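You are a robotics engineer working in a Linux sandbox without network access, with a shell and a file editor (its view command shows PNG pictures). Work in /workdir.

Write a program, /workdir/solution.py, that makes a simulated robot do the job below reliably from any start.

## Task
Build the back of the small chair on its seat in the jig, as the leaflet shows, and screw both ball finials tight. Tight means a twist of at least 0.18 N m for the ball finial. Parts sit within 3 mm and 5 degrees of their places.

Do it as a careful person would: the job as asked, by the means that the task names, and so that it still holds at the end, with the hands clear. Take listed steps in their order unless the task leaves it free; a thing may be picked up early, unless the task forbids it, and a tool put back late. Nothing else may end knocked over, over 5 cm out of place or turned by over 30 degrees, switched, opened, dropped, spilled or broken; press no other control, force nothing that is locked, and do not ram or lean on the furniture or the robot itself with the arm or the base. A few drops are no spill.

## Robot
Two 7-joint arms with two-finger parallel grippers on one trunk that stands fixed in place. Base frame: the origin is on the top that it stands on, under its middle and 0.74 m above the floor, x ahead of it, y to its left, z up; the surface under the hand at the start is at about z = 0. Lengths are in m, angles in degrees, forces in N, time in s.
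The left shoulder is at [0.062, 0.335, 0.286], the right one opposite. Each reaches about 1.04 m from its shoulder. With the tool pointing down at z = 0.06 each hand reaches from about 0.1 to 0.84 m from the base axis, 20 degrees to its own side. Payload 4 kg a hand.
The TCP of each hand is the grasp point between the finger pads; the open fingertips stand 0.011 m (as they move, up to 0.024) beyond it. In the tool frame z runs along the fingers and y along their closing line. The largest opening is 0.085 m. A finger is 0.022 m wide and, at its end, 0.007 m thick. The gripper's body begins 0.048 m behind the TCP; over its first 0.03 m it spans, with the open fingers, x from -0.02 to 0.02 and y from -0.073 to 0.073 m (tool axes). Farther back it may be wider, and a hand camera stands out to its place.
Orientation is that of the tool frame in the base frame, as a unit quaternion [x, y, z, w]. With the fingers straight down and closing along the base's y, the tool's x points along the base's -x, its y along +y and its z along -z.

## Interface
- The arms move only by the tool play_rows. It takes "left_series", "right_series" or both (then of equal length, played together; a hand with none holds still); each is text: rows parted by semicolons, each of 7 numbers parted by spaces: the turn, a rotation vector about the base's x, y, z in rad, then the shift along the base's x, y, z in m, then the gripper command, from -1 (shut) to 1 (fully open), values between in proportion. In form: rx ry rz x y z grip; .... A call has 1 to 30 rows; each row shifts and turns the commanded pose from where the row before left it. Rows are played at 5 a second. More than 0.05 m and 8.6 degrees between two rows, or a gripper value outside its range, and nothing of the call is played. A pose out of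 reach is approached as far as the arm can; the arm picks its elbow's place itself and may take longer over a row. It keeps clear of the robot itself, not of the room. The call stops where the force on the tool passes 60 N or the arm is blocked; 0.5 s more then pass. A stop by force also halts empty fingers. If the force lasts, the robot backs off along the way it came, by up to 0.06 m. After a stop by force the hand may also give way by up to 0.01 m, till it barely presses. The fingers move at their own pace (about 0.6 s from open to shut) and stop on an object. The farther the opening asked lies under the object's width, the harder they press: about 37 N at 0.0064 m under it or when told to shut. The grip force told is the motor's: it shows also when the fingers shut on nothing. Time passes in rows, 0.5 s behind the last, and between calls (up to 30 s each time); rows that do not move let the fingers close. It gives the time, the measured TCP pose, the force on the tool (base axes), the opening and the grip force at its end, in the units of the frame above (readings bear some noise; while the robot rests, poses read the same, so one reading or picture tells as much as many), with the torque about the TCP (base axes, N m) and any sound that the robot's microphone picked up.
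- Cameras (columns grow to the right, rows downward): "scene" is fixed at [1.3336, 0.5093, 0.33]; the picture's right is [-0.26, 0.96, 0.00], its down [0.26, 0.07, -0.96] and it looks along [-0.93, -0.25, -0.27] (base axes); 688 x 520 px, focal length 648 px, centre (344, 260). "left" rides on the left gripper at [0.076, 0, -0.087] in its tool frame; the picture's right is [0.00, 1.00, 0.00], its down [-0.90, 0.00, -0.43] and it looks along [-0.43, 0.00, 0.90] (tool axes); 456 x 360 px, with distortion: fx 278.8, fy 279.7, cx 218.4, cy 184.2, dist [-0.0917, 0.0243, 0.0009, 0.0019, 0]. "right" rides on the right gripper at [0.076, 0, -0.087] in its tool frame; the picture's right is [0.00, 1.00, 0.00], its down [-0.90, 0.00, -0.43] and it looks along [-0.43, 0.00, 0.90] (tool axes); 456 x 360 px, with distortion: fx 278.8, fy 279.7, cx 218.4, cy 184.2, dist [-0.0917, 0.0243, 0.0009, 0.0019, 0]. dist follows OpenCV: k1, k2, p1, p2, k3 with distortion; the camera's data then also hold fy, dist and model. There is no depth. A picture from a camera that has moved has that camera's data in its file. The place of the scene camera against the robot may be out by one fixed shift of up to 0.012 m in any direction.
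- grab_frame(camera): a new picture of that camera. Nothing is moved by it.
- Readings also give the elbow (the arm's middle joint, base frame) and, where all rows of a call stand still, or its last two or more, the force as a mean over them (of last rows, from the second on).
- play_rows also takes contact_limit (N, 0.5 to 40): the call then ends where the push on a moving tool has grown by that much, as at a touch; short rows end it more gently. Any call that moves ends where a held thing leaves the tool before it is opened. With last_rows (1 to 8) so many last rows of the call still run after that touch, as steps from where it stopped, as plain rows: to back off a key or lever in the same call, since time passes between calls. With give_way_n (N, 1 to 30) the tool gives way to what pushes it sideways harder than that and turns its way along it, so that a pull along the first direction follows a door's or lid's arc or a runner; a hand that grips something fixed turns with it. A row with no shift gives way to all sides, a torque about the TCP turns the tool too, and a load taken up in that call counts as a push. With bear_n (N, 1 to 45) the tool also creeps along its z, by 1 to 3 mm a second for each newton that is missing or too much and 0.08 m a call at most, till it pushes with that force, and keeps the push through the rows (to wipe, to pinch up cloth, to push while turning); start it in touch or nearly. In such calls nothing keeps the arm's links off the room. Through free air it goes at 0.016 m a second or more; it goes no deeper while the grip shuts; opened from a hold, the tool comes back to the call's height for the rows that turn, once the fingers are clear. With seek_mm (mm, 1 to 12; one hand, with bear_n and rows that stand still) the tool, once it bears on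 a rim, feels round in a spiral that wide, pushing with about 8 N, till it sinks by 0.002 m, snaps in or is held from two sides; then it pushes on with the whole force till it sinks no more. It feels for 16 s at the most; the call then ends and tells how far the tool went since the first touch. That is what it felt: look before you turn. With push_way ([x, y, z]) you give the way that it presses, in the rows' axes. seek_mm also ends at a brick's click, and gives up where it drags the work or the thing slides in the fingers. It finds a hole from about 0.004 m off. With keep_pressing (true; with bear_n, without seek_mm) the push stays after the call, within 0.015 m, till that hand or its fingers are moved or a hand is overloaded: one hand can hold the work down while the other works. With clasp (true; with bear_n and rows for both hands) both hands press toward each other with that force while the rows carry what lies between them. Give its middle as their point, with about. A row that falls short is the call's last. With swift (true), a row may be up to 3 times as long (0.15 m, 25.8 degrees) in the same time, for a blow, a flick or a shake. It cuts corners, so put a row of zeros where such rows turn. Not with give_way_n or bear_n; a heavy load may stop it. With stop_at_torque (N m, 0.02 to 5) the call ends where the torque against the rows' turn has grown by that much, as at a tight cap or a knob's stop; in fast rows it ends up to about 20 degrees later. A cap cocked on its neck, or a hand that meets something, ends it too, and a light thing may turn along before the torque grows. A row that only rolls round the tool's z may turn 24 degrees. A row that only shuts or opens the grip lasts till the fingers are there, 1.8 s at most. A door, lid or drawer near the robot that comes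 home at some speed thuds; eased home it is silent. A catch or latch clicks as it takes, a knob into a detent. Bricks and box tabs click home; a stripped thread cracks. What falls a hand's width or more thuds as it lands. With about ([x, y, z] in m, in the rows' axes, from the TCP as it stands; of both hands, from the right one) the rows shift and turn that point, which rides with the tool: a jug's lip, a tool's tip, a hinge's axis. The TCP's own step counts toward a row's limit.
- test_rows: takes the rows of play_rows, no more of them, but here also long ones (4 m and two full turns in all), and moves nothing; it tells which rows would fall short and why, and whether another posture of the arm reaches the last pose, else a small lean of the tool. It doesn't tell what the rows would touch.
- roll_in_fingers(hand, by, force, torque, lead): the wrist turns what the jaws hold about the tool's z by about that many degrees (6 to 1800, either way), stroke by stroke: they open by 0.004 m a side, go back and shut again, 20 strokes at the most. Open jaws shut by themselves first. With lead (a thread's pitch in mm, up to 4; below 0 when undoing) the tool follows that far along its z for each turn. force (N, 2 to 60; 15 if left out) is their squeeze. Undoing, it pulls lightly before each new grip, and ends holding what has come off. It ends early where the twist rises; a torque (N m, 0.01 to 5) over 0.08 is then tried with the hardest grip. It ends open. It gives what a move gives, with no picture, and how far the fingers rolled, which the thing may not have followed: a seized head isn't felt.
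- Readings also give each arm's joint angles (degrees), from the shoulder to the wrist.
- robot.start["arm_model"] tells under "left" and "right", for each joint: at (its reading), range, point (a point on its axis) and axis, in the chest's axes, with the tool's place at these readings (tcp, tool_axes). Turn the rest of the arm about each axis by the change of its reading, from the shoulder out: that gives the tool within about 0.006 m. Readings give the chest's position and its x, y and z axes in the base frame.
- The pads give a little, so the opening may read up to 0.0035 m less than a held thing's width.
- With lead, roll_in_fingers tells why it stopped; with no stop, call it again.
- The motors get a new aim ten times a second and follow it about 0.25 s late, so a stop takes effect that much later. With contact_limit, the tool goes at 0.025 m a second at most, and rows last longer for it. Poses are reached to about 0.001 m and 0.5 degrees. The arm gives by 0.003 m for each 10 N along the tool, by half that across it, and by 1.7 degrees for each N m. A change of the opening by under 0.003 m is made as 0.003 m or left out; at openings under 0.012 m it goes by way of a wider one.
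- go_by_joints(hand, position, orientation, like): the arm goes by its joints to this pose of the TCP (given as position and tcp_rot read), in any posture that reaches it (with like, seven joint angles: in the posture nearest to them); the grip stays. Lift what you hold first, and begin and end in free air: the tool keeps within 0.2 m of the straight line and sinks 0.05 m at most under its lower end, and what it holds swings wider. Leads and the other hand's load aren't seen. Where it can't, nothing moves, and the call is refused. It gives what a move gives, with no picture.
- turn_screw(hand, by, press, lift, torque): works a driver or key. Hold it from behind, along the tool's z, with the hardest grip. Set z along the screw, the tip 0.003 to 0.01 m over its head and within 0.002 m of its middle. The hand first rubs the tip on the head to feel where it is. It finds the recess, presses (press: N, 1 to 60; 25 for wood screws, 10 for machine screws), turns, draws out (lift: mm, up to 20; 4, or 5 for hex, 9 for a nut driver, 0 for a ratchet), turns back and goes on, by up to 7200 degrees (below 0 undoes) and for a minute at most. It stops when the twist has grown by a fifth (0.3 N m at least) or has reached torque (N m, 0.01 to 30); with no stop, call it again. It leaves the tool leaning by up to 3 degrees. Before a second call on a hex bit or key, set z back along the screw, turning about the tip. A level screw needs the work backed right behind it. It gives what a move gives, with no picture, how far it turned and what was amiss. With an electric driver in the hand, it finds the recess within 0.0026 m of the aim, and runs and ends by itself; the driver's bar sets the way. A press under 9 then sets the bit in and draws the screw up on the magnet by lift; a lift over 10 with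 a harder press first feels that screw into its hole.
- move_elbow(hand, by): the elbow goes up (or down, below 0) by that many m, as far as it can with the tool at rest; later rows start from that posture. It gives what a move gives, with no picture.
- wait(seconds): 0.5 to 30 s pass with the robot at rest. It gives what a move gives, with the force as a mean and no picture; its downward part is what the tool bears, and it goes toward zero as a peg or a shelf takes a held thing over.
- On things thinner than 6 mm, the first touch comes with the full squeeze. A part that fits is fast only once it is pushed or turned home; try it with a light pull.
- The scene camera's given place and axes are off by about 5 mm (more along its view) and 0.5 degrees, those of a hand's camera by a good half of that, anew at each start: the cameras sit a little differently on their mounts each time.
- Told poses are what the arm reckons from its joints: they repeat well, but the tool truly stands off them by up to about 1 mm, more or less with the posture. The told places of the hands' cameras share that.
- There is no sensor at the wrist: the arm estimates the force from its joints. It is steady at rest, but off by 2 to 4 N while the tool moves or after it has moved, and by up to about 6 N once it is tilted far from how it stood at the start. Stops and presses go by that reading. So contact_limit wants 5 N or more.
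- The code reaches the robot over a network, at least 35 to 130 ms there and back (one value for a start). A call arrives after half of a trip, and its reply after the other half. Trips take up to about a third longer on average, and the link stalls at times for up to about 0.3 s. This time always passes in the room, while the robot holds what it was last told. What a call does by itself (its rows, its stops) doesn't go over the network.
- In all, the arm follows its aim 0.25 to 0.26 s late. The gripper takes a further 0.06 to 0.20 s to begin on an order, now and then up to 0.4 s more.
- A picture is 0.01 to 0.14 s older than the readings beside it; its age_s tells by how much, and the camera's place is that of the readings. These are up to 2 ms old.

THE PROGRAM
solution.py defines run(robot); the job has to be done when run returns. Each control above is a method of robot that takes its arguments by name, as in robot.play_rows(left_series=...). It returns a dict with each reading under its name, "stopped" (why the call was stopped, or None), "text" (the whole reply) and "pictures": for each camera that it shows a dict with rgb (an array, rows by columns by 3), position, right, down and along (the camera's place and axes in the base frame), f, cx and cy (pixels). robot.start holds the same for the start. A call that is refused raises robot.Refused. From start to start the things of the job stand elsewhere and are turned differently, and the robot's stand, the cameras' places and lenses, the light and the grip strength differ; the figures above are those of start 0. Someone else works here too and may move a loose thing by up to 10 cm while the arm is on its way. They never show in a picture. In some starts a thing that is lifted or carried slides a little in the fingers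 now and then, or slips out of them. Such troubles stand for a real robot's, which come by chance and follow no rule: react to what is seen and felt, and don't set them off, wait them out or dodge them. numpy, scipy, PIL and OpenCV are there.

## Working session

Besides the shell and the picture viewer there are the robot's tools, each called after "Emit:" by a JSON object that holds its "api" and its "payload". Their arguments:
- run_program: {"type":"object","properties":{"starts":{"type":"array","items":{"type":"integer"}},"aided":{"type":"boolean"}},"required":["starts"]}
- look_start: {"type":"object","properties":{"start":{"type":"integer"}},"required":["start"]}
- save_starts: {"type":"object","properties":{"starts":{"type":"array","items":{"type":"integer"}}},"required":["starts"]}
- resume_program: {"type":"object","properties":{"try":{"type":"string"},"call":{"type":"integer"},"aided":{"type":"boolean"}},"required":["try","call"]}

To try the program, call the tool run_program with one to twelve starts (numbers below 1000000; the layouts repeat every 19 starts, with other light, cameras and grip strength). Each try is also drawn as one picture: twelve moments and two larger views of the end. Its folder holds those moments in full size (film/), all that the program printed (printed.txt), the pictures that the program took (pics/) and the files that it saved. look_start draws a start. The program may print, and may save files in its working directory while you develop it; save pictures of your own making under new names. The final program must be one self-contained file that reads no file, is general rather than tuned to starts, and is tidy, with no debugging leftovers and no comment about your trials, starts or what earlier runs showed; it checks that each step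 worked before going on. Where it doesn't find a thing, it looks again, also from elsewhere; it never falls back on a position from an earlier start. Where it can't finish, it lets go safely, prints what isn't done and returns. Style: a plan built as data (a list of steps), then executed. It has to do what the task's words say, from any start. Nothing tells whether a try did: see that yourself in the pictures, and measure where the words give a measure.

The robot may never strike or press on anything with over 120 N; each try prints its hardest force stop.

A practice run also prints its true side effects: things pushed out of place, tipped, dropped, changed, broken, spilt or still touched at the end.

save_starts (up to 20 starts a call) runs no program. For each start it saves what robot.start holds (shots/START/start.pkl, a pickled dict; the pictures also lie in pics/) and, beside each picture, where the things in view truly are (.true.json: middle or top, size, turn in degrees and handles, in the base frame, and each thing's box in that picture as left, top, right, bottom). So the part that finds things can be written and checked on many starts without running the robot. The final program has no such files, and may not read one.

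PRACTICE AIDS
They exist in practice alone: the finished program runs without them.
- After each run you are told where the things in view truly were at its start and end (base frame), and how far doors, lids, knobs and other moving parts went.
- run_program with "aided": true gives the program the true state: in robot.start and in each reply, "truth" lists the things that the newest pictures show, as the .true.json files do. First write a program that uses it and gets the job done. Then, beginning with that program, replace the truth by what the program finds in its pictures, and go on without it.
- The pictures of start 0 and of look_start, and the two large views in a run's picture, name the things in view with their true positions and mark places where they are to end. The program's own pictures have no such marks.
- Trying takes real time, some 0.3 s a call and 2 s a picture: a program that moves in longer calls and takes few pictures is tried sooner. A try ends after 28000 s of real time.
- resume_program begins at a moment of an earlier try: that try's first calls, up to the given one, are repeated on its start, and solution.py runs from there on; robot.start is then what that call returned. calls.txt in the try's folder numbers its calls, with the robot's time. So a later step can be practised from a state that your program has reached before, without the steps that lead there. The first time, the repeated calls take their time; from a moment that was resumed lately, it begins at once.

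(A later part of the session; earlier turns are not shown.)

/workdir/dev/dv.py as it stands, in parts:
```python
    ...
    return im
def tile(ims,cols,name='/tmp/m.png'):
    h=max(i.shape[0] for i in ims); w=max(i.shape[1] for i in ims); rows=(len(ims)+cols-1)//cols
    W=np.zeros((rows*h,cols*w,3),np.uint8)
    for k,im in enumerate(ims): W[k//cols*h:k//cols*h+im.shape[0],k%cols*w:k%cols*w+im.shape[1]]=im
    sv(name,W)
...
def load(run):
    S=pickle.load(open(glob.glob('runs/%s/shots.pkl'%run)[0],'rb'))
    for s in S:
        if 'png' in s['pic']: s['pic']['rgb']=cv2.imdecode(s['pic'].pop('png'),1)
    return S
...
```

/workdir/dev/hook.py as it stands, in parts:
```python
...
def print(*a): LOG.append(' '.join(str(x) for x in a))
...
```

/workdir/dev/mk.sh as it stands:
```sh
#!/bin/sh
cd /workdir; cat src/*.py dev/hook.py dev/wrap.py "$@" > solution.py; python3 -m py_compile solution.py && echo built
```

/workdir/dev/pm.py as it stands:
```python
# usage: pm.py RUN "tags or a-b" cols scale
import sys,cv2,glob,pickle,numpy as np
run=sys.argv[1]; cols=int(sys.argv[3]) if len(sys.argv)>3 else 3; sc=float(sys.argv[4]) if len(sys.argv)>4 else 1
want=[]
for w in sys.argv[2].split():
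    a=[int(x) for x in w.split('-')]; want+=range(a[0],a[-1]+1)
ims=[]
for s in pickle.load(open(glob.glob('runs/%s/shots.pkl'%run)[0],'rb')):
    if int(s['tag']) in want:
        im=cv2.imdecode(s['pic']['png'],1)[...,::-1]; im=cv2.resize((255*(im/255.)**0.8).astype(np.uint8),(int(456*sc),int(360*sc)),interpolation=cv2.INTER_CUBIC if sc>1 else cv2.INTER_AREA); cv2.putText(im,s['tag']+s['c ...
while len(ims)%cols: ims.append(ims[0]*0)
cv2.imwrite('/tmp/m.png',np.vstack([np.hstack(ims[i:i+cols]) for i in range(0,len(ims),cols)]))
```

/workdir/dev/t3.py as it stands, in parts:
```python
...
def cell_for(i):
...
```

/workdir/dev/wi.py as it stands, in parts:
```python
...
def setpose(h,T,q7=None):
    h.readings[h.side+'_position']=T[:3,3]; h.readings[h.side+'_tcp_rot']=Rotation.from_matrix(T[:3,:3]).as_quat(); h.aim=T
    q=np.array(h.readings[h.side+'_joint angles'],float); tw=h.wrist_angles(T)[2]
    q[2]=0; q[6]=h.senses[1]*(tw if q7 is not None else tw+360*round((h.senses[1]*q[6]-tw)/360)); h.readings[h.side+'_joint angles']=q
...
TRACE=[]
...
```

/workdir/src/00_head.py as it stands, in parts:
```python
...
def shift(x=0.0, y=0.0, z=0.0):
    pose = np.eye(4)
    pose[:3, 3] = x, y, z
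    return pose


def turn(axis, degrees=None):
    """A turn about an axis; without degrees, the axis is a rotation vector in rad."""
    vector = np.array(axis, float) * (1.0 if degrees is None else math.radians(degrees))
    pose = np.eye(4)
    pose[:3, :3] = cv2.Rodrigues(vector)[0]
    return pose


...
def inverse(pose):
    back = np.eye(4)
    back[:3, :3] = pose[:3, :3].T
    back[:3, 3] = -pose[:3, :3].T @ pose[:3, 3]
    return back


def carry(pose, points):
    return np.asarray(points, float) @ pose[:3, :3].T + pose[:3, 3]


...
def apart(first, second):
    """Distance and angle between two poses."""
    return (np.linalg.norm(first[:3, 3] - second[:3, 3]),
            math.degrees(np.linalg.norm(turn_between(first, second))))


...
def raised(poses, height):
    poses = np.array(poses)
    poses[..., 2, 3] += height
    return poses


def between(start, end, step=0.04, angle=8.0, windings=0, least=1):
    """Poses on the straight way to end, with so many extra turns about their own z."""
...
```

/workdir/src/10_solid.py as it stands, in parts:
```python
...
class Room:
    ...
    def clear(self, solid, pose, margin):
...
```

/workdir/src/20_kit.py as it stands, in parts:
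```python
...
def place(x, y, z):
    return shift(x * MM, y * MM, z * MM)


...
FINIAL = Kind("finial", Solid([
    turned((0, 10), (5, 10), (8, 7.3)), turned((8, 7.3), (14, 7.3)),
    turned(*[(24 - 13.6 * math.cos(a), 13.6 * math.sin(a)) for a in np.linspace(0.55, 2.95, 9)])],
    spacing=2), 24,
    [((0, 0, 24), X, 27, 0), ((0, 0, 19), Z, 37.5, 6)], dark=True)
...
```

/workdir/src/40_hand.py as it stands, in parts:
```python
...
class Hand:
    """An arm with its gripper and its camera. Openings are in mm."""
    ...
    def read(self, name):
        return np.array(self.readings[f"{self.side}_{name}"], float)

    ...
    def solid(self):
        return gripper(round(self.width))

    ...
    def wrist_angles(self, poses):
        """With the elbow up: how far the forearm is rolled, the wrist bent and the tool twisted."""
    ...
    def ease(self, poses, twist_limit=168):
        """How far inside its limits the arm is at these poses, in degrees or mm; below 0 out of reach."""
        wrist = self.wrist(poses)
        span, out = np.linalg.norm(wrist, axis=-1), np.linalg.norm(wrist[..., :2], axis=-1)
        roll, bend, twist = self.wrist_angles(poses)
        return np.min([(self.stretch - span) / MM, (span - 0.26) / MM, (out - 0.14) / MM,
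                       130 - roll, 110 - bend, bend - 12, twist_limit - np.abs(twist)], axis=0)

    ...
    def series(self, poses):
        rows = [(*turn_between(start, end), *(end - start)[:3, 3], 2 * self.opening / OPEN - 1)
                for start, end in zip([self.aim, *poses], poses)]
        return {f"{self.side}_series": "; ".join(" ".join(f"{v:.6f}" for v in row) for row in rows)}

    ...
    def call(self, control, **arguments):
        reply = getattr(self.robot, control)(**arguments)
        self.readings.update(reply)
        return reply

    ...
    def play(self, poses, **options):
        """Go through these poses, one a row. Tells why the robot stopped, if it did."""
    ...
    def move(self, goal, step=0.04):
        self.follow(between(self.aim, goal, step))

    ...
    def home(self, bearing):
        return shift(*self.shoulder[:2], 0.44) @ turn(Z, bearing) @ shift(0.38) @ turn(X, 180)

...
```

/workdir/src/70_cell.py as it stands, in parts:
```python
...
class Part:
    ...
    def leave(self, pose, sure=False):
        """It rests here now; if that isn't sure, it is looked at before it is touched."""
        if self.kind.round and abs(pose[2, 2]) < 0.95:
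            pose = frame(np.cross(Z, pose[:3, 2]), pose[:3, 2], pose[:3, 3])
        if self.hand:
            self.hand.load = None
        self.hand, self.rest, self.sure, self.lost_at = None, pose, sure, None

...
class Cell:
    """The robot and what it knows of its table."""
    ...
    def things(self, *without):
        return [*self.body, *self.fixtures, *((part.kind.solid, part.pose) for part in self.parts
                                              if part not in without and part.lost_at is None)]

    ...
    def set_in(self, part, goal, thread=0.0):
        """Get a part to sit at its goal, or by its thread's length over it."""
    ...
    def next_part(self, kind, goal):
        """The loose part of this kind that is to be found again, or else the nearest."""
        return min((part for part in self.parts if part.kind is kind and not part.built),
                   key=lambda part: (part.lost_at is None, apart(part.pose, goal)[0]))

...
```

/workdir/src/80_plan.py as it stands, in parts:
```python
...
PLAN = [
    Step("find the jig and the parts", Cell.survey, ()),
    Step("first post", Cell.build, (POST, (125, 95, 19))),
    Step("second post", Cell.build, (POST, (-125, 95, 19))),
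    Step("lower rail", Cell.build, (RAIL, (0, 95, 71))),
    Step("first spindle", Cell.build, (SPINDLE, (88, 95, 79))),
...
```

```bash
cd /workdir; grep -n -m1 -B9 -A6 "no free way" runs/031_start65/log.txt | cut -c1-210; echo; grep -n -m1 -B6 -A4 "fourth spindle: the left hand finds no free way" runs/031_start65/log.txt | cut -c1-210; echo;  grep -n -m1 -B8 -A4 "no free way" runs/031_start60/log.txt | cut -c1-210; echo; grep -n -m1 -B12 -A6 "no free way" runs/031_start66/log.txt | cut -c1-260; echo;  grep -n -m1 -B12 "finial does not come" runs/031_start66/log.txt | cut -c1-160
```

```text
25-   [152 277s] lower (0, 0) h 0.7 of 181 w 30.0
26-   [157 281s] inspect q0.62 n358 off [0.2 1.2 0.4] err[-0.3  1.4  0.7] tilt0/0
27-done: lower rail
28-   [165 297s] picked spindle tilt 0 cost 0.0 open 34 width 12.1
29-DROP spindle lane row 12 at [ 14 184  50] -> [([81, 182, 8], 92)]
30-   [173 314s] follow failed 20 goal [0.36 0.33 0.18] [ 0.  0. -1.] miss [-52.  -52.7   0.5] 0.3 q [ 29.   3. -39. 132.   3.  46.  65.] [  0.   4. -12. 129.   1.  46. 121.] min ease 34 : [[1.0, 0.0, 0.0], [0.
31-first spindle: the spindle slipped out of the fingers
32-   [189 341s] search spindle [('0.92', 553)]
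33-   [192] go_by_joints None 
34:first spindle: the left hand finds no free way
35-   [193] go_by_joints None 
36-first spindle: the left hand finds no free way
37-   [194] go_by_joints None 
38-first spindle: the left hand finds no free way
39-   [195] go_by_joints None 
40-first spindle: the left hand finds no free way

75-   [360 599s] picked spindle tilt 0 cost 0.0 open 34 width 12.1
76-DROP spindle lane row 17 at [-89 186  50] -> [([8, 181, 8], 92), ([81, 160, 8], 92)]
77-   [368 617s] follow failed 20 goal [0.24 0.2  0.18] [-0. -0. -1.] miss [-0.4  0.1 -0.2] 0.2 q [ 56.   1. -11. 133.   0.  46.  67.] [ 39.  -1.   4. 135.  -0.  46. 101.] min ease 34 : [[1.0, 0.0, 0.0], [0.0, 
78-fourth spindle: the spindle slipped out of the fingers
79-   [385 646s] search spindle [('0.93', 406)]
80-   [388] go_by_joints None 
81:fourth spindle: the left hand finds no free way
82-   [389] go_by_joints None 
83-fourth spindle: the left hand finds no free way
84-   [390] go_by_joints None 
85-fourth spindle: the left hand finds no free way

123-   [727 1332s] inspect q0.82 n234 off [0.1 1.3 0.4] err[-1.2  0.8  0.8] tilt0/0
124-done: fourth spindle
125-   [735 1344s] picked splat tilt 0 cost 0.0 open 30 width 8.2
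126-DROP splat high row 37 at [ -1  95 136] -> [([-8, 93, 155], 7)]
127-   [742 1362s] follow failed 39 goal [0.36 0.2  0.26] [ 0.  0. -1.] miss [-0.9 -0.3 -0.1] 0.2 q [ 54.  33. -22.  90.  14.  59.  55.] [ 10.   7. -14. 109.   2.  64. 110.] min ease 18 : [[1.0, 0.0, 0.0], [0.0
128-splat: the splat slipped out of the fingers
129-   [759 1393s] search splat [('0.78', 187)]
130-   [762] go_by_joints None 
131:splat: the left hand finds no free way
132-   [763] go_by_joints None 
133-splat: the left hand finds no free way
134-   [764] go_by_joints None 
135-splat: the left hand finds no free way

124-   [739] go_by_joints None 
125-   [742 1284s] confirm spindle True q0.93 n442 err[ 0.5 -0.4 -0.3] tilt92/92
126-FOUND spindle [288  88   8] up [ 0.97  0.26 -0.03]
127-   [752 1299s] picked spindle tilt 47 cost 4.0 open 34 width 12.2
128-   [763 1320s] watch q0.66 n205 seen [ 1.2  1.2 -0.3] 1.0  err[-0.6 -0.2 -0.7] tilt0/0
129-   [767 1327s] lower (0, 5.5) h 36.0 of 12 w 12.2
130-   [770 1332s] lower (0, 0) h 11.3 of 12 w 12.2
131-   [775 1341s] lower (2.5, 0) h -0.9 of 12 w 12.2
132-   [792 1363s] confirm spindle False q0.29 n383 err[ 8.3  7.7 -4.5] tilt10/0
133-   [805 1385s] search spindle []
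134-   [835 1422s] search spindle [('0.73', 309)]
135-   [838] go_by_joints None 
136:fourth spindle: the left hand finds no free way
137-   [839] go_by_joints None 
138-fourth spindle: the left hand finds no free way
139-   [840] go_by_joints None 
140-fourth spindle: the left hand finds no free way
141-   [841] go_by_joints None 
142-fourth spindle: the left hand finds no free way

280-   [1678 2874s] confirm finial False q0.21 n242 err[-16.9   9.9  -0.3] tilt81/81
281-   [1687] go_by_joints None 
282-   [1695 2909s] search finial [('0.89', 305)]
283-   [1704] go_by_joints None 
284-   [1707 2932s] confirm finial True q0.85 n253 err[ 0.   0.  -0.3] tilt81/81
285-FOUND finial [-192   20   13] up [ 0.52 -0.84  0.15]
286-   [1724 2969s] confirm finial False q0.21 n243 err[-17.3  10.   -0.3] tilt81/81
287-   [1733] go_by_joints None 
288-   [1741 3004s] search finial [('0.90', 314)]
289-   [1750] go_by_joints None 
290-   [1753 3026s] confirm finial True q0.87 n253 err[-0.1 -0.2 -0.3] tilt81/81
291-FOUND finial [-192   20   13] up [ 0.52 -0.84  0.15]
292:second finial: the finial does not come to sit in its place
```

```bash
cd /workdir; ls runs/031_start66; sed -n '1706,1716p' runs/031_start66/calls.txt | cut -c1-330; cat dev/wi.py dev/nom.py
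```

```text
calls.txt
film
film.png
log.txt
pics
printed.txt
shots.pkl
solution.py
states.pkl
1706 2932.5 s play_rows
1707 2932.6 s grab_frame
1708 2937.4 s play_rows
1709 2937.6 s test_rows
1710 2941.0 s play_rows
1711 2947.6 s play_rows
1712 2948.9 s play_rows
1713 2952.6 s play_rows
1714 2957.2 s play_rows
1715 2958.5 s play_rows
1716 2958.6 s test_rows
# what-if: kinematic stand-in, random resting poses
import sys; ARGS=sys.argv[1:]; sys.argv=['x','[]']
exec(open('dev/t3.py').read())
def setpose(h,T,q7=None):
    h.readings[h.side+'_position']=T[:3,3]; h.readings[h.side+'_tcp_rot']=Rotation.from_matrix(T[:3,:3]).as_quat(); h.aim=T
    q=np.array(h.readings[h.side+'_joint angles'],float); tw=h.wrist_angles(T)[2]
    q[2]=0; q[6]=h.senses[1]*(tw if q7 is not None else tw+360*round((h.senses[1]*q[6]-tw)/360)); h.readings[h.side+'_joint angles']=q
def play(h,poses,**k):
    for T in poses: setpose(h,T)
Hand.play=play; Hand.reaches=lambda h,path: h.ease(np.array(path),181).min()>-3
def call(h,control,**k):
    if control=='go_by_joints': setpose(h,shift(*k['position'])@turn(Rotation.from_quat(k['orientation']).as_rotvec()),0)
Hand.call=call
def jaws(h,o): h.opening=o; h.readings[h.side+'_width']=o*MM
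Hand.jaws=jaws
TRACE=[]
def reach_for(c,h,p,hold): h.jaws(hold.opening); c.travel(h,raised(hold.pose@hold.grasp.pose,HOVER)); h.play([hold.pose@hold.grasp.pose]); TRACE.append('%s:%d'%(desc(hold),hold.grasp.width))
def shut_on(c,h,p,hold): h.jaws(hold.grasp.width); return inverse(hold.grasp.pose)
def insert(c,h,p,hold,pecks): h.play([hold.pose@inverse(p.local)]); TRACE.append('>'+desc(hold)); return True
Cell.reach_for,Cell.shut_on,Cell.insert=reach_for,shut_on,insert
Cell.watch=lambda c,p:None
def locate(c,p,goal): c.travel(c.right,c.wayside); p.sure=True
Cell.locate=locate
def inspect(c,p,*a): c.travel(c.right,c.lookout); p.sure=True
Cell.inspect=inspect
def random_rest(c,part,rng):
    k=part.kind; room=Room(c.things(part))
    while True:
        if k.axis[0]: R=turn(X,rng.choice([0,90,270,180] if k is RAIL else [0,90,270]))
        else: R=turn(X,{POST:92,SPINDLE:92,SPLAT:90,FINIAL:83}[k])
        T=c.jig@place(rng.uniform(-450,500),rng.uniform(-170,330),0)@turn(Z,rng.uniform(0,360))@R@shift(*-k.solid.middle)
        T=raised(T,-carry(T,k.solid.corners)[:,2].min())
        for z in (0,0.037,0.024):
            P=raised(T,z); mid=carry(P,k.solid.middle)*(1,1,0)+(z-0.002)*Z
            if room.clear(k.solid,raised(P,0.0006),0.0003) and (z==0 or any(s.within(carry(inverse(p),mid)[None],0)[0] for s,p in c.fixtures[:2])): return P
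def trial(layout,stage,seed):
    rng=np.random.default_rng(seed); c=cell_for(layout); TRACE.clear()
    for step in PLAN[1:stage]:
        k,spot=step.arguments[:2]; g=c.jig@place(*spot); p=c.next_part(k,g); p.leave(g,True); p.built=True
    k,spot=PLAN[stage].arguments[:2]; g=c.jig@place(*spot); p=c.next_part(k,g); p.leave(random_rest(c,p,rng),True)
    setpose(c.right,c.wayside,0); setpose(c.left,c.left.home(-20),0); return c,p,g,0.006*(k is FINIAL)
if __name__=='__main__' and ARGS:
    from collections import Counter
    tally=Counter()
    for seed in range(*eval(ARGS[1])):
        stages=eval(ARGS[0]); stage=stages[seed%len(stages)]; c,p,g,th=trial(seed%19,stage,seed); P=inverse(c.jig)@p.pose; t0=time.time(); msgs=[]
        for _ in range(4):
            try: c.let_go(); c.set_in(p,g,th); break
            except Setback as e: msgs.append(str(e)[-22:])
        key='ok' if not msgs else 'late' if len(msgs)<4 else 'FAIL'; tally[p.kind.name,key]+=1
        if msgs or len(ARGS)>2: print(seed,stage,p.kind.name,key,(carry(P,p.kind.solid.middle)*1000).round(),'az%.0f up%.0f'%(azimuth(P[:3,:3]@p.kind.axis),np.degrees(np.arccos(P[2,2].clip(-1,1)))),dict(Counter(msgs)),*TRACE[:8],'%.0fs'%(time.time()-t0),flush=True)
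    print(sorted(tally.items()))
# nominal kinematic run: rows and foot heights per carry
import sys; A=sys.argv[1:]; sys.argv=['x']
exec(open('dev/wi.py').read().split("if __name__")[0])
H=[]
def play(h,poses,**k):
    for T in poses:
        setpose(h,T)
        if h.load: H.append(carry(h.load.pose,h.load.kind.solid.corners)[:,2].min())
Hand.play=play
for i in eval(A[0]):
    c=cell_for(i); setpose(c.right,c.lookout,0); setpose(c.left,c.left.home(-20),0); out=[]; t0=time.time()
    for step in PLAN[1:-1]:
        k,spot=step.arguments[:2]; g=c.jig@place(*spot); H.clear(); TRACE.clear()
        try: p=c.next_part(k,g); c.set_in(p,g,0.006*(k is FINIAL))
        except Setback as e: out.append('FAIL %s %s'%(k.name,e)); break
        except ValueError: continue
        p.leave(g,True); p.built=True; out.append("%s%d:%s"%(k.name[:2],len(H),'/'.join('%.0f'%(x*1000) for x in np.percentile(H,[25,50,75]))))
    print(i,*out,'%.0fs'%(time.time()-t0))
```

```bash
cd /workdir; grep -n -B3 -A2 "follow failed.*q \[ *7[57]\. " runs/031_start66/log.txt | cut -c1-330; cat runs/031_start66/printed.txt | tail -5 | cut -c1-600; grep -n -B4 -A2 "64 N" runs/031_start57/log.txt | cut -c1-330;  grep -n -B4 -A1 "no way there" runs/031_start60/log.txt | cut -c1-200; python3 dev/pm.py 031_start66 "225-250" 4 1.0
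```

```text
34-first spindle: the spindle is nowhere to be seen
35-   [234 395s] search spindle [('0.56', 205)]
36-   [242] STOP stopped in row 22 (left hand): the arm was blocked (upper arm on something outside); the commanded pose is now the measured one
37:   [242 409s] follow failed 24 goal [0.58 0.17 0.18] [-0.   -0.91 -0.42] miss [ -5.9 -20.4  10. ] 15.6 q [  77.   50.   10.   92.   60.   71. -138.] [-47.  77. -88.  96.  39.  45.  47.] min ease -4 hardest press of base, trunk or arm so far: 56 N | stops so far: 1 | stopped in row 22 (left hand): the arm was blocked (upper ar
38-first spindle: the left hand did not arrive: stopped in row 22 (left hand): the arm was blocked (upper arm on something outside); the commanded pose is now the measured one
39-   [245] go_by_joints None 
--
110-   [660] test_rows: left hand would fall short: row 9, 11 (row 9: joint 4, 7 at its end (1 is at the shoulder); short by 0.004 m and 4.0 degrees; another posture of the arm reaches
111-   [661] test_rows: left hand would fall short: row 11 (row 11: joint 4, 7 at its end (1 is at the shoulder); short by 0.004 m and 8.0 degrees; another posture of the arm reaches t
112-   [663] STOP stopped in row 30 (left hand): the arm was blocked (upper arm on something outside); the commanded pose is now the measured one
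113:   [663 1127s] follow failed 35 goal [0.18 0.16 0.07] [-0.44 -0.76 -0.47] miss [  3.2   2.4 118. ] 19.7 q [  75.    5.   21.  140.   -3.   36. -142.] [119. -81.  78. 142.  34.  50.  35.] min ease -1 hardest press of base, trunk or arm so far: 61 N | stops so far: 2 | stopped in row 30 (left hand): the arm was blocked (upper 
114-fourth spindle: the left hand did not arrive: stopped in row 30 (left hand): the arm was blocked (upper arm on something outside); the commanded pose is now the measured one
115-   [669] go_by_joints None 
135-   [868] go_by_joints None 
136-   [872 1540s] confirm splat False q0.22 n310 err[-4.9  4.5 -0.5] tilt7/0
137-   [887 1566s] search splat [('0.63', 432), ('0.56', 686)]
138-   [897 1587s] confirm splat False q0.61 n337 err[-0.3 -2.6 -1.3] tilt7/7
139:   [902] STOP stopped in row 16 (left hand): the force on the tool passed its limit at 64 N (the readings are from after the stop) (forearm on the robot's body); the commanded pose is now the measured one
140:   [902 1595s] follow failed 16 goal [ 0.2  -0.09  0.11] [ 0.78  0.45 -0.42] miss [  1.2 -13.1  22.2] 10.2 q [  76.   24.   27.   99.  -13.   60. -104.] [ 103.   56.    2.   84.   45.   87. -159.] min ease 17 hardest press of base, trunk or arm so far: 43 N | stops so far: 1, the hardest at 64 N | stopped in row 16 (left han
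141:splat: the left hand did not arrive: stopped in row 16 (left hand): the force on the tool passed its limit at 64 N (the readings are from after the stop) (forearm on the robot's body); the commanded pose is now the measured one
142-   [912 1608s] confirm splat False q0.43 n485 err[ 90.3 143.8  16. ] tilt87/84
143-   [918] go_by_joints None 
--
153-   [962 1703s] lower (0, 0) h -6.5 of 0 w 8.0
154-   [974 1717s] confirm splat True q0.81 n473 err[ 0.2 -0.8  0.6] tilt87/87
155-   [983 1730s] picked splat tilt 56 cost 3.6 open 30 width 8.0
156-   [985] STOP stopped in row 7 (left hand): the held thing left the tool; the commanded pose is now the measured one
157:   [986 1733s] follow failed 29 goal [0.45 0.12 0.21] [-0.36 -0.36 -0.86] miss [-23.2 -43.3 -24.9] 80.7 q [ 67.  52.   0. 100.  55.  69.  27.] [ 62.  38.  -3. 100.  50.  74.  41.] min ease 30 hardest press of base, trunk or arm so far: 43 N | stops so far: 1, the hardest at 64 N
158-splat: the splat slipped out of the fingers
159-   [1001 1758s] search splat [('0.80', 559)]
160-   [1010 1778s] confirm splat True q0.77 n473 err[-0.3 -0.4  0.6] tilt87/87
161-FOUND splat [ 23 -30  65] up [-1.   -0.01  0.06]
162-   [1020 1791s] picked splat tilt 56 cost 3.8 open 30 width 8.0
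163-DROP splat lane row 5 at [  4  55 130] -> [([14, 43, 75], 61)]
164:   [1028 1809s] follow failed 11 goal [0.37 0.21 0.26] [-0.36 -0.36 -0.86] miss [ 30.2 -26.4  -6.6] 0.4 q [-18.  47. -56.  82.   9.  76. 103.] [-32.  38. -61.  92.   5.  78. 107.] min ease 26 hardest press of base, trunk or arm so far: 43 N | stops so far: 1, the hardest at 64 N
165-splat: the splat slipped out of the fingers
166-   [1034] go_by_joints None 
--
183-   [1194] go_by_joints None 
184-   [1197 2095s] confirm splat True q0.72 n416 err[-0.5 -0.8  0. ] tilt90/90
185-   [1208 2112s] picked splat tilt 60 cost 6.6 open 62 width 40.1
186-DROP splat lane row 32 at [ 29 -33  90] -> [([-31, 20, 41], 90)]
187:   [1215 2130s] follow failed 41 goal [0.46 0.1  0.23] [-0.35  0.35 -0.87] miss [-2.9 -8.9 -4.8] 19.4 q [103.  80.  68.  93. -12.  55. -97.] [ 54.  47.  35.  63.  -6. 100.   7.] min ease 4 hardest press of base, trunk or arm so far: 43 N | stops so far: 1, the hardest at 64 N
188-splat: the splat slipped out of the fingers
189-   [1231] go_by_joints None 
--
273-   [1782 3062s] lower (0, 0) h -1.2 of 0 w 26.0
274-   [1795 3079s] confirm finial True q0.86 n253 err[ 0.  -0.3 -0.3] tilt83/81
275-   [1802 3090s] picked finial tilt 36 cost 1.7 open 49 width 26.4
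276-DROP finial high row 25 at [206  55 317] -> [([77, -37, 50], 83)]
277:   [1809 3107s] follow failed 39 goal [0.45 0.3  0.33] [ 0.18 -0.68 -0.71] miss [81.8  8.1 20.9] 37.9 q [15. 55. -6. 82. 51. 58. 53.] [-19.  13. -19.  87.  -6.  67.  90.] min ease 22 hardest press of base, trunk or arm so far: 43 N | stops so far: 1, the hardest at 64 N
278-first finial: the finial slipped out of the fingers
279-   [1825 3132s] search finial []
--
281-   [1864 3196s] confirm finial True q0.90 n249 err[ 0.1 -0.1 -0.3] tilt83/81
282-FOUND finial [ 77 -37  50] up [ 0.86 -0.48  0.15]
283-   [1872 3208s] picked finial tilt 36 cost 2.2 open 49 width 26.4
284-DROP finial lane row 15 at [125  96 298] -> [([343, -5, 13], 90)]
285:   [1880 3227s] follow failed 18 goal [0.44 0.28 0.33] [ 0.61  0.35 -0.71] miss [0.1 0.5 1.4] 0.5 q [ 79.  47.  56. 123.  28.   9. -96.] [ 101.   -9.   56.  124.   59.   63. -105.] min ease 31 hardest press of base, trunk or arm so far: 43 N | stops so far: 1, the hardest at 64 N
286-first finial: the finial slipped out of the fingers
287-   [1885] go_by_joints None 
--
299-   [1961] go_by_joints None 
300-   [1971 3399s] confirm finial True q0.90 n262 err[ 0.3 -0.5 -0.3] tilt83/81
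301-   [1979 3412s] picked finial tilt 21 cost 0.7 open 49 width 26.4
302-DROP finial lane row 15 at [ 365 -136  253] -> [([398, 26, 13], 90)]
303:   [1985 3425s] follow failed 50 goal [0.28 0.13 0.33] [-0.22 -0.84 -0.5 ] miss [476.6 172.8 -57.8] 95.5 q [ -7.  67.   6.  44. -14.  50.  23.] [ -2.  41.   5.  60. -22.  61.   5.] min ease 0 hardest press of base, trunk or arm so far: 43 N | stops so far: 1, the hardest at 64 N
304-second finial: the finial slipped out of the fingers
305-   [1997] go_by_joints None 
--
307-   [2016 3486s] confirm finial True q0.86 n240 err[ 0.3 -0.5  0.5] tilt90/91
308-FOUND finial [398  25  14] up [-0.12 -0.99 -0.02]
309-   [2023 3496s] picked finial tilt 34 cost 6.1 open 49 width 26.0
310-DROP finial high row 32 at [-16  19 286] -> [([-37, 58, 50], 90)]
311:   [2030 3514s] follow failed 45 goal [0.25 0.11 0.32] [ 0.87  0.   -0.5 ] miss [140.2   9.8  -8.4] 32.0 q [12. 70. 19. 44. 15. 80. 40.] [ 85.   9.  20. 116.  51.  65. -78.] min ease 0 hardest press of base, trunk or arm so far: 43 N | stops so far: 1, the hardest at 64 N
312-second finial: the finial slipped out of the fingers
313-   [2049 3562s] search finial []
205-   [1074 1900s] follow failed 39 goal [0.27 0.13 0.33] [ 0.   -0.7  -0.71] miss [358.8 275.4 -87. ] 81.4 q [  5.  61. -10.  69.  46.  72.  48.] [  4.  47. -13.  59.  43.  91.  62.] min ease 18 hea
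206-second finial: the finial slipped out of the fingers
207-   [1090 1927s] search finial [('0.57', 174)]
208-   [1099 1941s] confirm finial False q0.08 n226 err[ 231.6  -98.4 -120.3] tilt0/8
209:second finial: it found no way there; nothing moved
210:second finial: it found no way there; nothing moved
211-GIVEN UP second finial
```

View /workdir/start0/pics/000_scene.png

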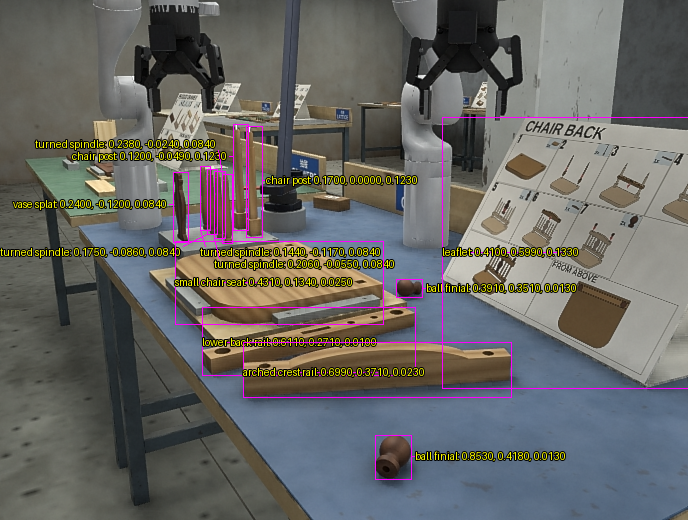

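```bash
cd /workdir; cat > /tmp/x.py <<'EOF'

def run(robot):
    c=Cell(robot); h=c.left
    def st(tag,r=None): say(tag,h.read('joint angles').round(),h.read('elbow').round(2),h.wrist_angles(h.pose).round(),'t%.1f'%h.readings['t'],'%.1f %.1f'%(apart(h.pose,h.aim)[0]*1000,apart(h.pose,h.aim)[1]))
    c.right.move(c.wayside)
    st('start')
    for yaw,tilt in ((-60,55),(-150,55),(120,55),(90,60),(0,60),(-90,60)):
        goal=shift(0.45,0.25,0.42)@turn(Z,yaw)@turn(Y,180-tilt)
        h.play(between(h.aim,goal)); st('moved ease %.0f'%h.ease(goal))
        r=h.call('move_elbow',hand='left',by=0.3); st('  elbow')
    say(r['text'][-300:])
    say(robot.test_rows(**h.series([raised(h.aim,0.01)]))['text'])
EOF
dev/mk.sh /tmp/x.py
```

```text
built
```

Emit:
{"api": "run_program", "payload": {"starts": [0], "aided": true}}

```text
start 0: the program crashed; ended at 4 s after 1 calls; force stops 0; side effects: none; picture: runs/032_start0/film.png
truly, at the start (base frame, m): chair post middle [0.12, -0.049, 0.123], turned 45.0 degrees; chair post middle [0.17, 0.0, 0.123], turned 45.0 degrees; lower back rail middle [0.611, 0.271, 0.01], turned -44.0 degrees; turned spindle middle [0.144, -0.117, 0.084], turned 45.0 degrees; turned spindle middle [0.175, -0.086, 0.084], turned 45.0 degrees; turned spindle middle [0.206, -0.055, 0.084], turned 45.0 degrees; turned spindle middle [0.238, -0.024, 0.084], turned 45.0 degrees; vase splat middle [0.24, -0.12, 0.084], turned 45.0 degrees; arched crest rail middle [0.699, 0.371, 0.023], turned -67.0 degrees; ball finial middle [0.853, 0.418, 0.013], turned -98.0 degrees; ball finial middle [0.391, 0.351, 0.013], turned 32.0 degrees; leaflet middle [0.41, 0.599, 0.133], turned 39.0 degrees; small chair seat middle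 [0.431, 0.134, 0.025], turned 45.0 degrees
truly, at the end (base frame, m): chair post middle [0.12, -0.049, 0.123], turned 45.0 degrees; chair post middle [0.17, 0.0, 0.123], turned 45.0 degrees; lower back rail middle [0.611, 0.271, 0.01], turned -44.0 degrees; turned spindle middle [0.144, -0.117, 0.084], turned 45.0 degrees; turned spindle middle [0.175, -0.086, 0.084], turned 45.0 degrees; turned spindle middle [0.206, -0.055, 0.084], turned 45.0 degrees; turned spindle middle [0.238, -0.024, 0.084], turned 45.0 degrees; vase splat middle [0.24, -0.12, 0.084], turned 45.0 degrees; arched crest rail middle [0.699, 0.371, 0.023], turned -67.0 degrees; ball finial middle [0.853, 0.418, 0.013], turned -98.0 degrees; ball finial middle [0.391, 0.351, 0.013], turned 32.0 degrees; leaflet middle [0.41, 0.599, 0.133], turned 39.0 degrees; small chair seat middle [0.431, 0.134, 0.025], turned 45.0 degrees
Traceback (most recent call last):
  File "solution.py", line 1763, in follow
    try: _follow(h,path)
         ~~~~~~~^^^^^^^^
  File "solution.py", line 652, in follow
    raise Setback(f"the {self.side} hand did not arrive: {stopped or 'out of reach'}")
<run_path>.Setback: the right hand did not arrive: out of reach

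During handling of the above exception, another exception occurred:

Traceback (most recent call last):
  File "solution.py", line 1803, in run
    c.right.move(c.wayside)
    ~~~~~~~~~~~~^^^^^^^^^^^
  File "solution.py", line 655, in move
    self.follow(between(self.aim, goal, step))
    ~~~~~~~~~~~^^^^^^^^^^^^^^^^^^^^^^^^^^^^^^^
  File "solution.py", line 1765, in follow
    log('follow failed',len(path),'goal',path[-1][:3,3],path[-1][:3,2],'miss',((h.pose-path[-1])[:3,3]*1000).round(1),'%.1f'%apart(h.pose,path[-1])[1],'q',q0.round(),h.read('joint angles').round(),'min ease %.0f'%h.ease(np.array(path),180).min(),SPY.text.split('chest axes')[-1].split('\n',1)[-1][:200].replace('\n',' | '))
                                                                                                                                                                                                                                                      ^^^
NameError: name 'SPY' is not defined. Did you mean: 'Spy'?
```

```bash
cd /workdir; sed -i 's/c.right.move(c.wayside)/c.travel(c.right,c.wayside)/' /tmp/x.py; dev/mk.sh /tmp/x.py
```

```text
built
```

Emit:
{"api": "run_program", "payload": {"starts": [0], "aided": true}}

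```text
start 0: the program ran to its end; ended at 33 s after 16 calls; force stops 0; side effects: none; picture: runs/033_start0/film.png
truly, at the start (base frame, m): chair post middle [0.12, -0.049, 0.123], turned 45.0 degrees; chair post middle [0.17, 0.0, 0.123], turned 45.0 degrees; lower back rail middle [0.611, 0.271, 0.01], turned -44.0 degrees; turned spindle middle [0.144, -0.117, 0.084], turned 45.0 degrees; turned spindle middle [0.175, -0.086, 0.084], turned 45.0 degrees; turned spindle middle [0.206, -0.055, 0.084], turned 45.0 degrees; turned spindle middle [0.238, -0.024, 0.084], turned 45.0 degrees; vase splat middle [0.24, -0.12, 0.084], turned 45.0 degrees; arched crest rail middle [0.699, 0.371, 0.023], turned -67.0 degrees; ball finial middle [0.853, 0.418, 0.013], turned -98.0 degrees; ball finial middle [0.391, 0.351, 0.013], turned 32.0 degrees; leaflet middle [0.41, 0.599, 0.133], turned 39.0 degrees; small chair seat middle [0.431, 0.134, 0.025], turned 45.0 degrees
truly, at the end (base frame, m): chair post middle [0.12, -0.049, 0.123], turned 45.0 degrees; chair post middle [0.17, 0.0, 0.123], turned 45.0 degrees; lower back rail middle [0.611, 0.271, 0.01], turned -44.0 degrees; turned spindle middle [0.144, -0.117, 0.084], turned 45.0 degrees; turned spindle middle [0.175, -0.086, 0.084], turned 45.0 degrees; turned spindle middle [0.206, -0.055, 0.084], turned 45.0 degrees; turned spindle middle [0.238, -0.024, 0.084], turned 45.0 degrees; vase splat middle [0.24, -0.12, 0.084], turned 45.0 degrees; arched crest rail middle [0.699, 0.371, 0.023], turned -67.0 degrees; ball finial middle [0.853, 0.418, 0.013], turned -98.0 degrees; ball finial middle [0.391, 0.351, 0.013], turned 32.0 degrees; small chair seat middle [0.431,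 0.134, 0.025], turned 45.0 degrees
start [  26.   20.   55.   94.  -17.   75. -148.] [0.2  0.27 0.68] [   0.   72. -167.] t9.2 0.1 0.0
moved ease 34 [ 16.  -1.  44. 111. -57.  77. -74.] [0.06 0.34 0.71] [ 57.  76. -74.] t12.0 0.8 0.1
  elbow [ 16.  -1.  44. 111. -57.  77. -74.] [0.06 0.34 0.71] [ 58.  76. -74.] t12.9 0.9 0.2
moved ease -29 [-33.  51. -72.  53.  -1. 118. -82.] [0.32 0.51 0.56] [ 34. 126. -50.] t16.8 0.6 0.7
  elbow [-34.  51. -72.  54.  -1. 117. -82.] [0.32 0.52 0.56] [ 35. 126. -50.] t17.7 0.6 0.6
moved ease -26 [-34.  51. -74.  53.  -0. 117. -83.] [0.32 0.52 0.55] [ 35. 126. -50.] t18.5 0.6 0.7
  elbow [-34.  51. -74.  53.  -0. 117. -83.] [0.33 0.52 0.55] [ 35. 126. -50.] t19.4 0.7 0.7
moved ease -7 [-33.  50. -72.  53.  -1. 118. -81.] [0.32 0.51 0.56] [ 34. 126. -49.] t20.2 1.3 0.7
  elbow [-33.  50. -72.  53.  -1. 118. -81.] [0.32 0.51 0.56] [ 34. 126. -49.] t21.2 1.3 0.7
moved ease 7 [ -74.  -49.  -36.  130.  -76.   55. -118.] [-0.04  0.02  0.56] [66. 35. 99.] t25.6 1.4 0.6
  elbow [ -31.  -29.  -34.  129.  -28.   16. -166.] [-0.12  0.23  0.65] [66. 35. 99.] t28.6 1.4 0.7
moved ease 10 [  4.  22.  43.  92. -61. 113. -50.] [0.22 0.32 0.67] [ 53. 100. -59.] t31.8 1.4 0.5
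  elbow [ -3.  20.  32.  92. -59. 109. -53.] [0.21 0.34 0.68] [ 53. 100. -59.] t33.1 1.2 0.4
[1.6, 0.8, -0.8]
right_ft_torque: [-0.14, 0.33, -0.07]
right_width: 0.0852
right_grip_force: 0.0
right_joint angles: [12.6, 7.3, 38.8, 83.0, -4.7, 91.3, 6.0]
right_elbow: [0.1179, -0.324, 0.703]
chest position: [0.0001, -0.0001, 0.2858]
chest axes: [[1.0, 0.0, 0.0], [0.0, 1.0, 0.0], [0.0, 0.0, 1.0]]
every row is in reach
```

```bash
cd /workdir; cat > dev/lanes.py <<'EOF'
# nominal kinematic run: plot the carries of one kind in the jig's frame, coloured by height
import sys; A=sys.argv[1:]; sys.argv=['x']
exec(open('dev/wi.py').read().split("if __name__")[0])
H=[]
def play(h,poses,**k):
    for T in poses:
        setpose(h,T)
        if h.load: H.append(np.r_[carry(inverse(C.jig),carry(h.load.pose,h.load.kind.solid.middle))[:2],carry(h.load.pose,h.load.kind.solid.corners)[:,2].min()])
Hand.play=play
ims=[]; stages=eval(A[1])
for i in eval(A[0]):
    C=c=cell_for(i); setpose(c.right,c.lookout,0); setpose(c.left,c.left.home(-20),0); out=[]
    im=np.full((260,450,3),255,np.uint8); px=lambda p:np.column_stack([p[:,0]*400+190,160-p[:,1]*400]).astype(np.int32)
    cv2.line(im,(0,240),(450,240),(0,0,0)); cv2.putText(im,str(i),(3,14),0,0.5,(0,0,0))
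    for s,p in c.things()[1:]: cv2.polylines(im,[cv2.convexHull(px(carry(inverse(c.jig)@p,s.corners)))],True,(170,170,170))
    for n,step in enumerate(PLAN[1:-1],1):
        k,spot=step.arguments[:2]; g=c.jig@place(*spot); H.clear(); TRACE.clear()
        try:
            p=c.next_part(k,g)
            if n in stages: c.set_in(p,g,0.006*(k is FINIAL))
        except Setback as e: out.append('FAIL %s %s'%(k.name,e)); break
        except ValueError: continue
        p.leave(g,True); p.built=True
        if H:
            P=np.array(H); out.append('%d rows, %d high %s'%(len(P),(P[:,2]>0.12).sum(),TRACE[-2:]))
            for q,z in zip(px(P),P[:,2]): cv2.circle(im,tuple(q.tolist()),2,(0,160,0) if z<0.09 else (255,160,0) if z<0.16 else (255,0,0),-1)
    ims.append(im); print(i,*out)
tile(ims,4,A[2] if len(A)>2 else '/tmp/m.png')
EOF
python3 dev/lanes.py "range(19)" "[10,11]"
```

```text
0 83 rows, 64 high ['t45 c2.5:27', '>t45 c3.2'] 54 rows, 47 high ['t23 c0.8:27', '>t60 c5.1']
1 63 rows, 18 high ['t23 c1.4:27', '>t60 c4.8'] 73 rows, 17 high ['t27 c5.5:27', '>t60 c6.0']
2 63 rows, 18 high ['t38 c1.9:27', '>t45 c3.3'] 68 rows, 36 high ['t27 c5.7:27', '>t60 c6.1']
3 40 rows, 33 high ['t23 c1.1:27', '>t60 c4.8'] 54 rows, 47 high ['t23 c0.8:27', '>t60 c5.1']
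4 59 rows, 18 high ['t27 c5.7:27', '>t60 c5.8'] 66 rows, 31 high ['t38 c2.1:27', '>t45 c3.1']
5 42 rows, 35 high ['t23 c1.1:27', '>t60 c5.0'] 119 rows, 18 high ['t38 c2.3:27', '>t45 c3.3']
6 44 rows, 37 high ['t38 c1.9:27', '>t45 c3.1'] 72 rows, 18 high ['t38 c2.4:27', '>t45 c3.2']
7 72 rows, 49 high ['t38 c2.3:27', '>t45 c3.6'] 52 rows, 45 high ['t38 c2.3:27', '>t45 c3.1']
8 51 rows, 44 high ['t23 c1.7:27', '>t60 c5.1'] 51 rows, 44 high ['t23 c1.2:27', '>t60 c5.0']
9 62 rows, 18 high ['t38 c2.2:27', '>t45 c3.1'] 60 rows, 53 high ['t38 c1.9:27', '>t45 c3.6']
10 54 rows, 28 high ['t38 c2.4:27', '>t45 c3.2'] 86 rows, 18 high ['t38 c2.1:27', '>t45 c3.4']
11 79 rows, 60 high ['t45 c2.5:27', '>t45 c3.2'] 63 rows, 36 high ['t45 c2.8:27', '>t45 c3.4']
12 60 rows, 18 high ['t38 c2.4:27', '>t45 c3.1'] 64 rows, 31 high ['t38 c3.1:27', '>t45 c4.2']
13 61 rows, 18 high ['t23 c0.9:27', '>t60 c4.8'] 64 rows, 34 high ['t45 c2.8:27', '>t45 c3.2']
14 61 rows, 18 high ['t38 c2.6:27', '>t45 c3.6'] 73 rows, 17 high ['t38 c2.4:27', '>t45 c3.1']
15 84 rows, 18 high ['t45 c2.8:27', '>t45 c3.2'] 63 rows, 36 high ['t45 c2.8:27', '>t45 c3.4']
16 86 rows, 18 high ['t45 c2.5:27', '>t45 c3.2'] 109 rows, 18 high ['t38 c1.9:27', '>t45 c3.6']
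17 83 rows, 18 high ['t45 c2.5:27', '>t45 c3.2'] 98 rows, 31 high ['t45 c2.5:27', '>t45 c3.2']
18 70 rows, 18 high ['t38 c2.7:27', '>t45 c3.6'] 78 rows, 26 high ['t23 c0.8:27', '>t60 c5.2']
```

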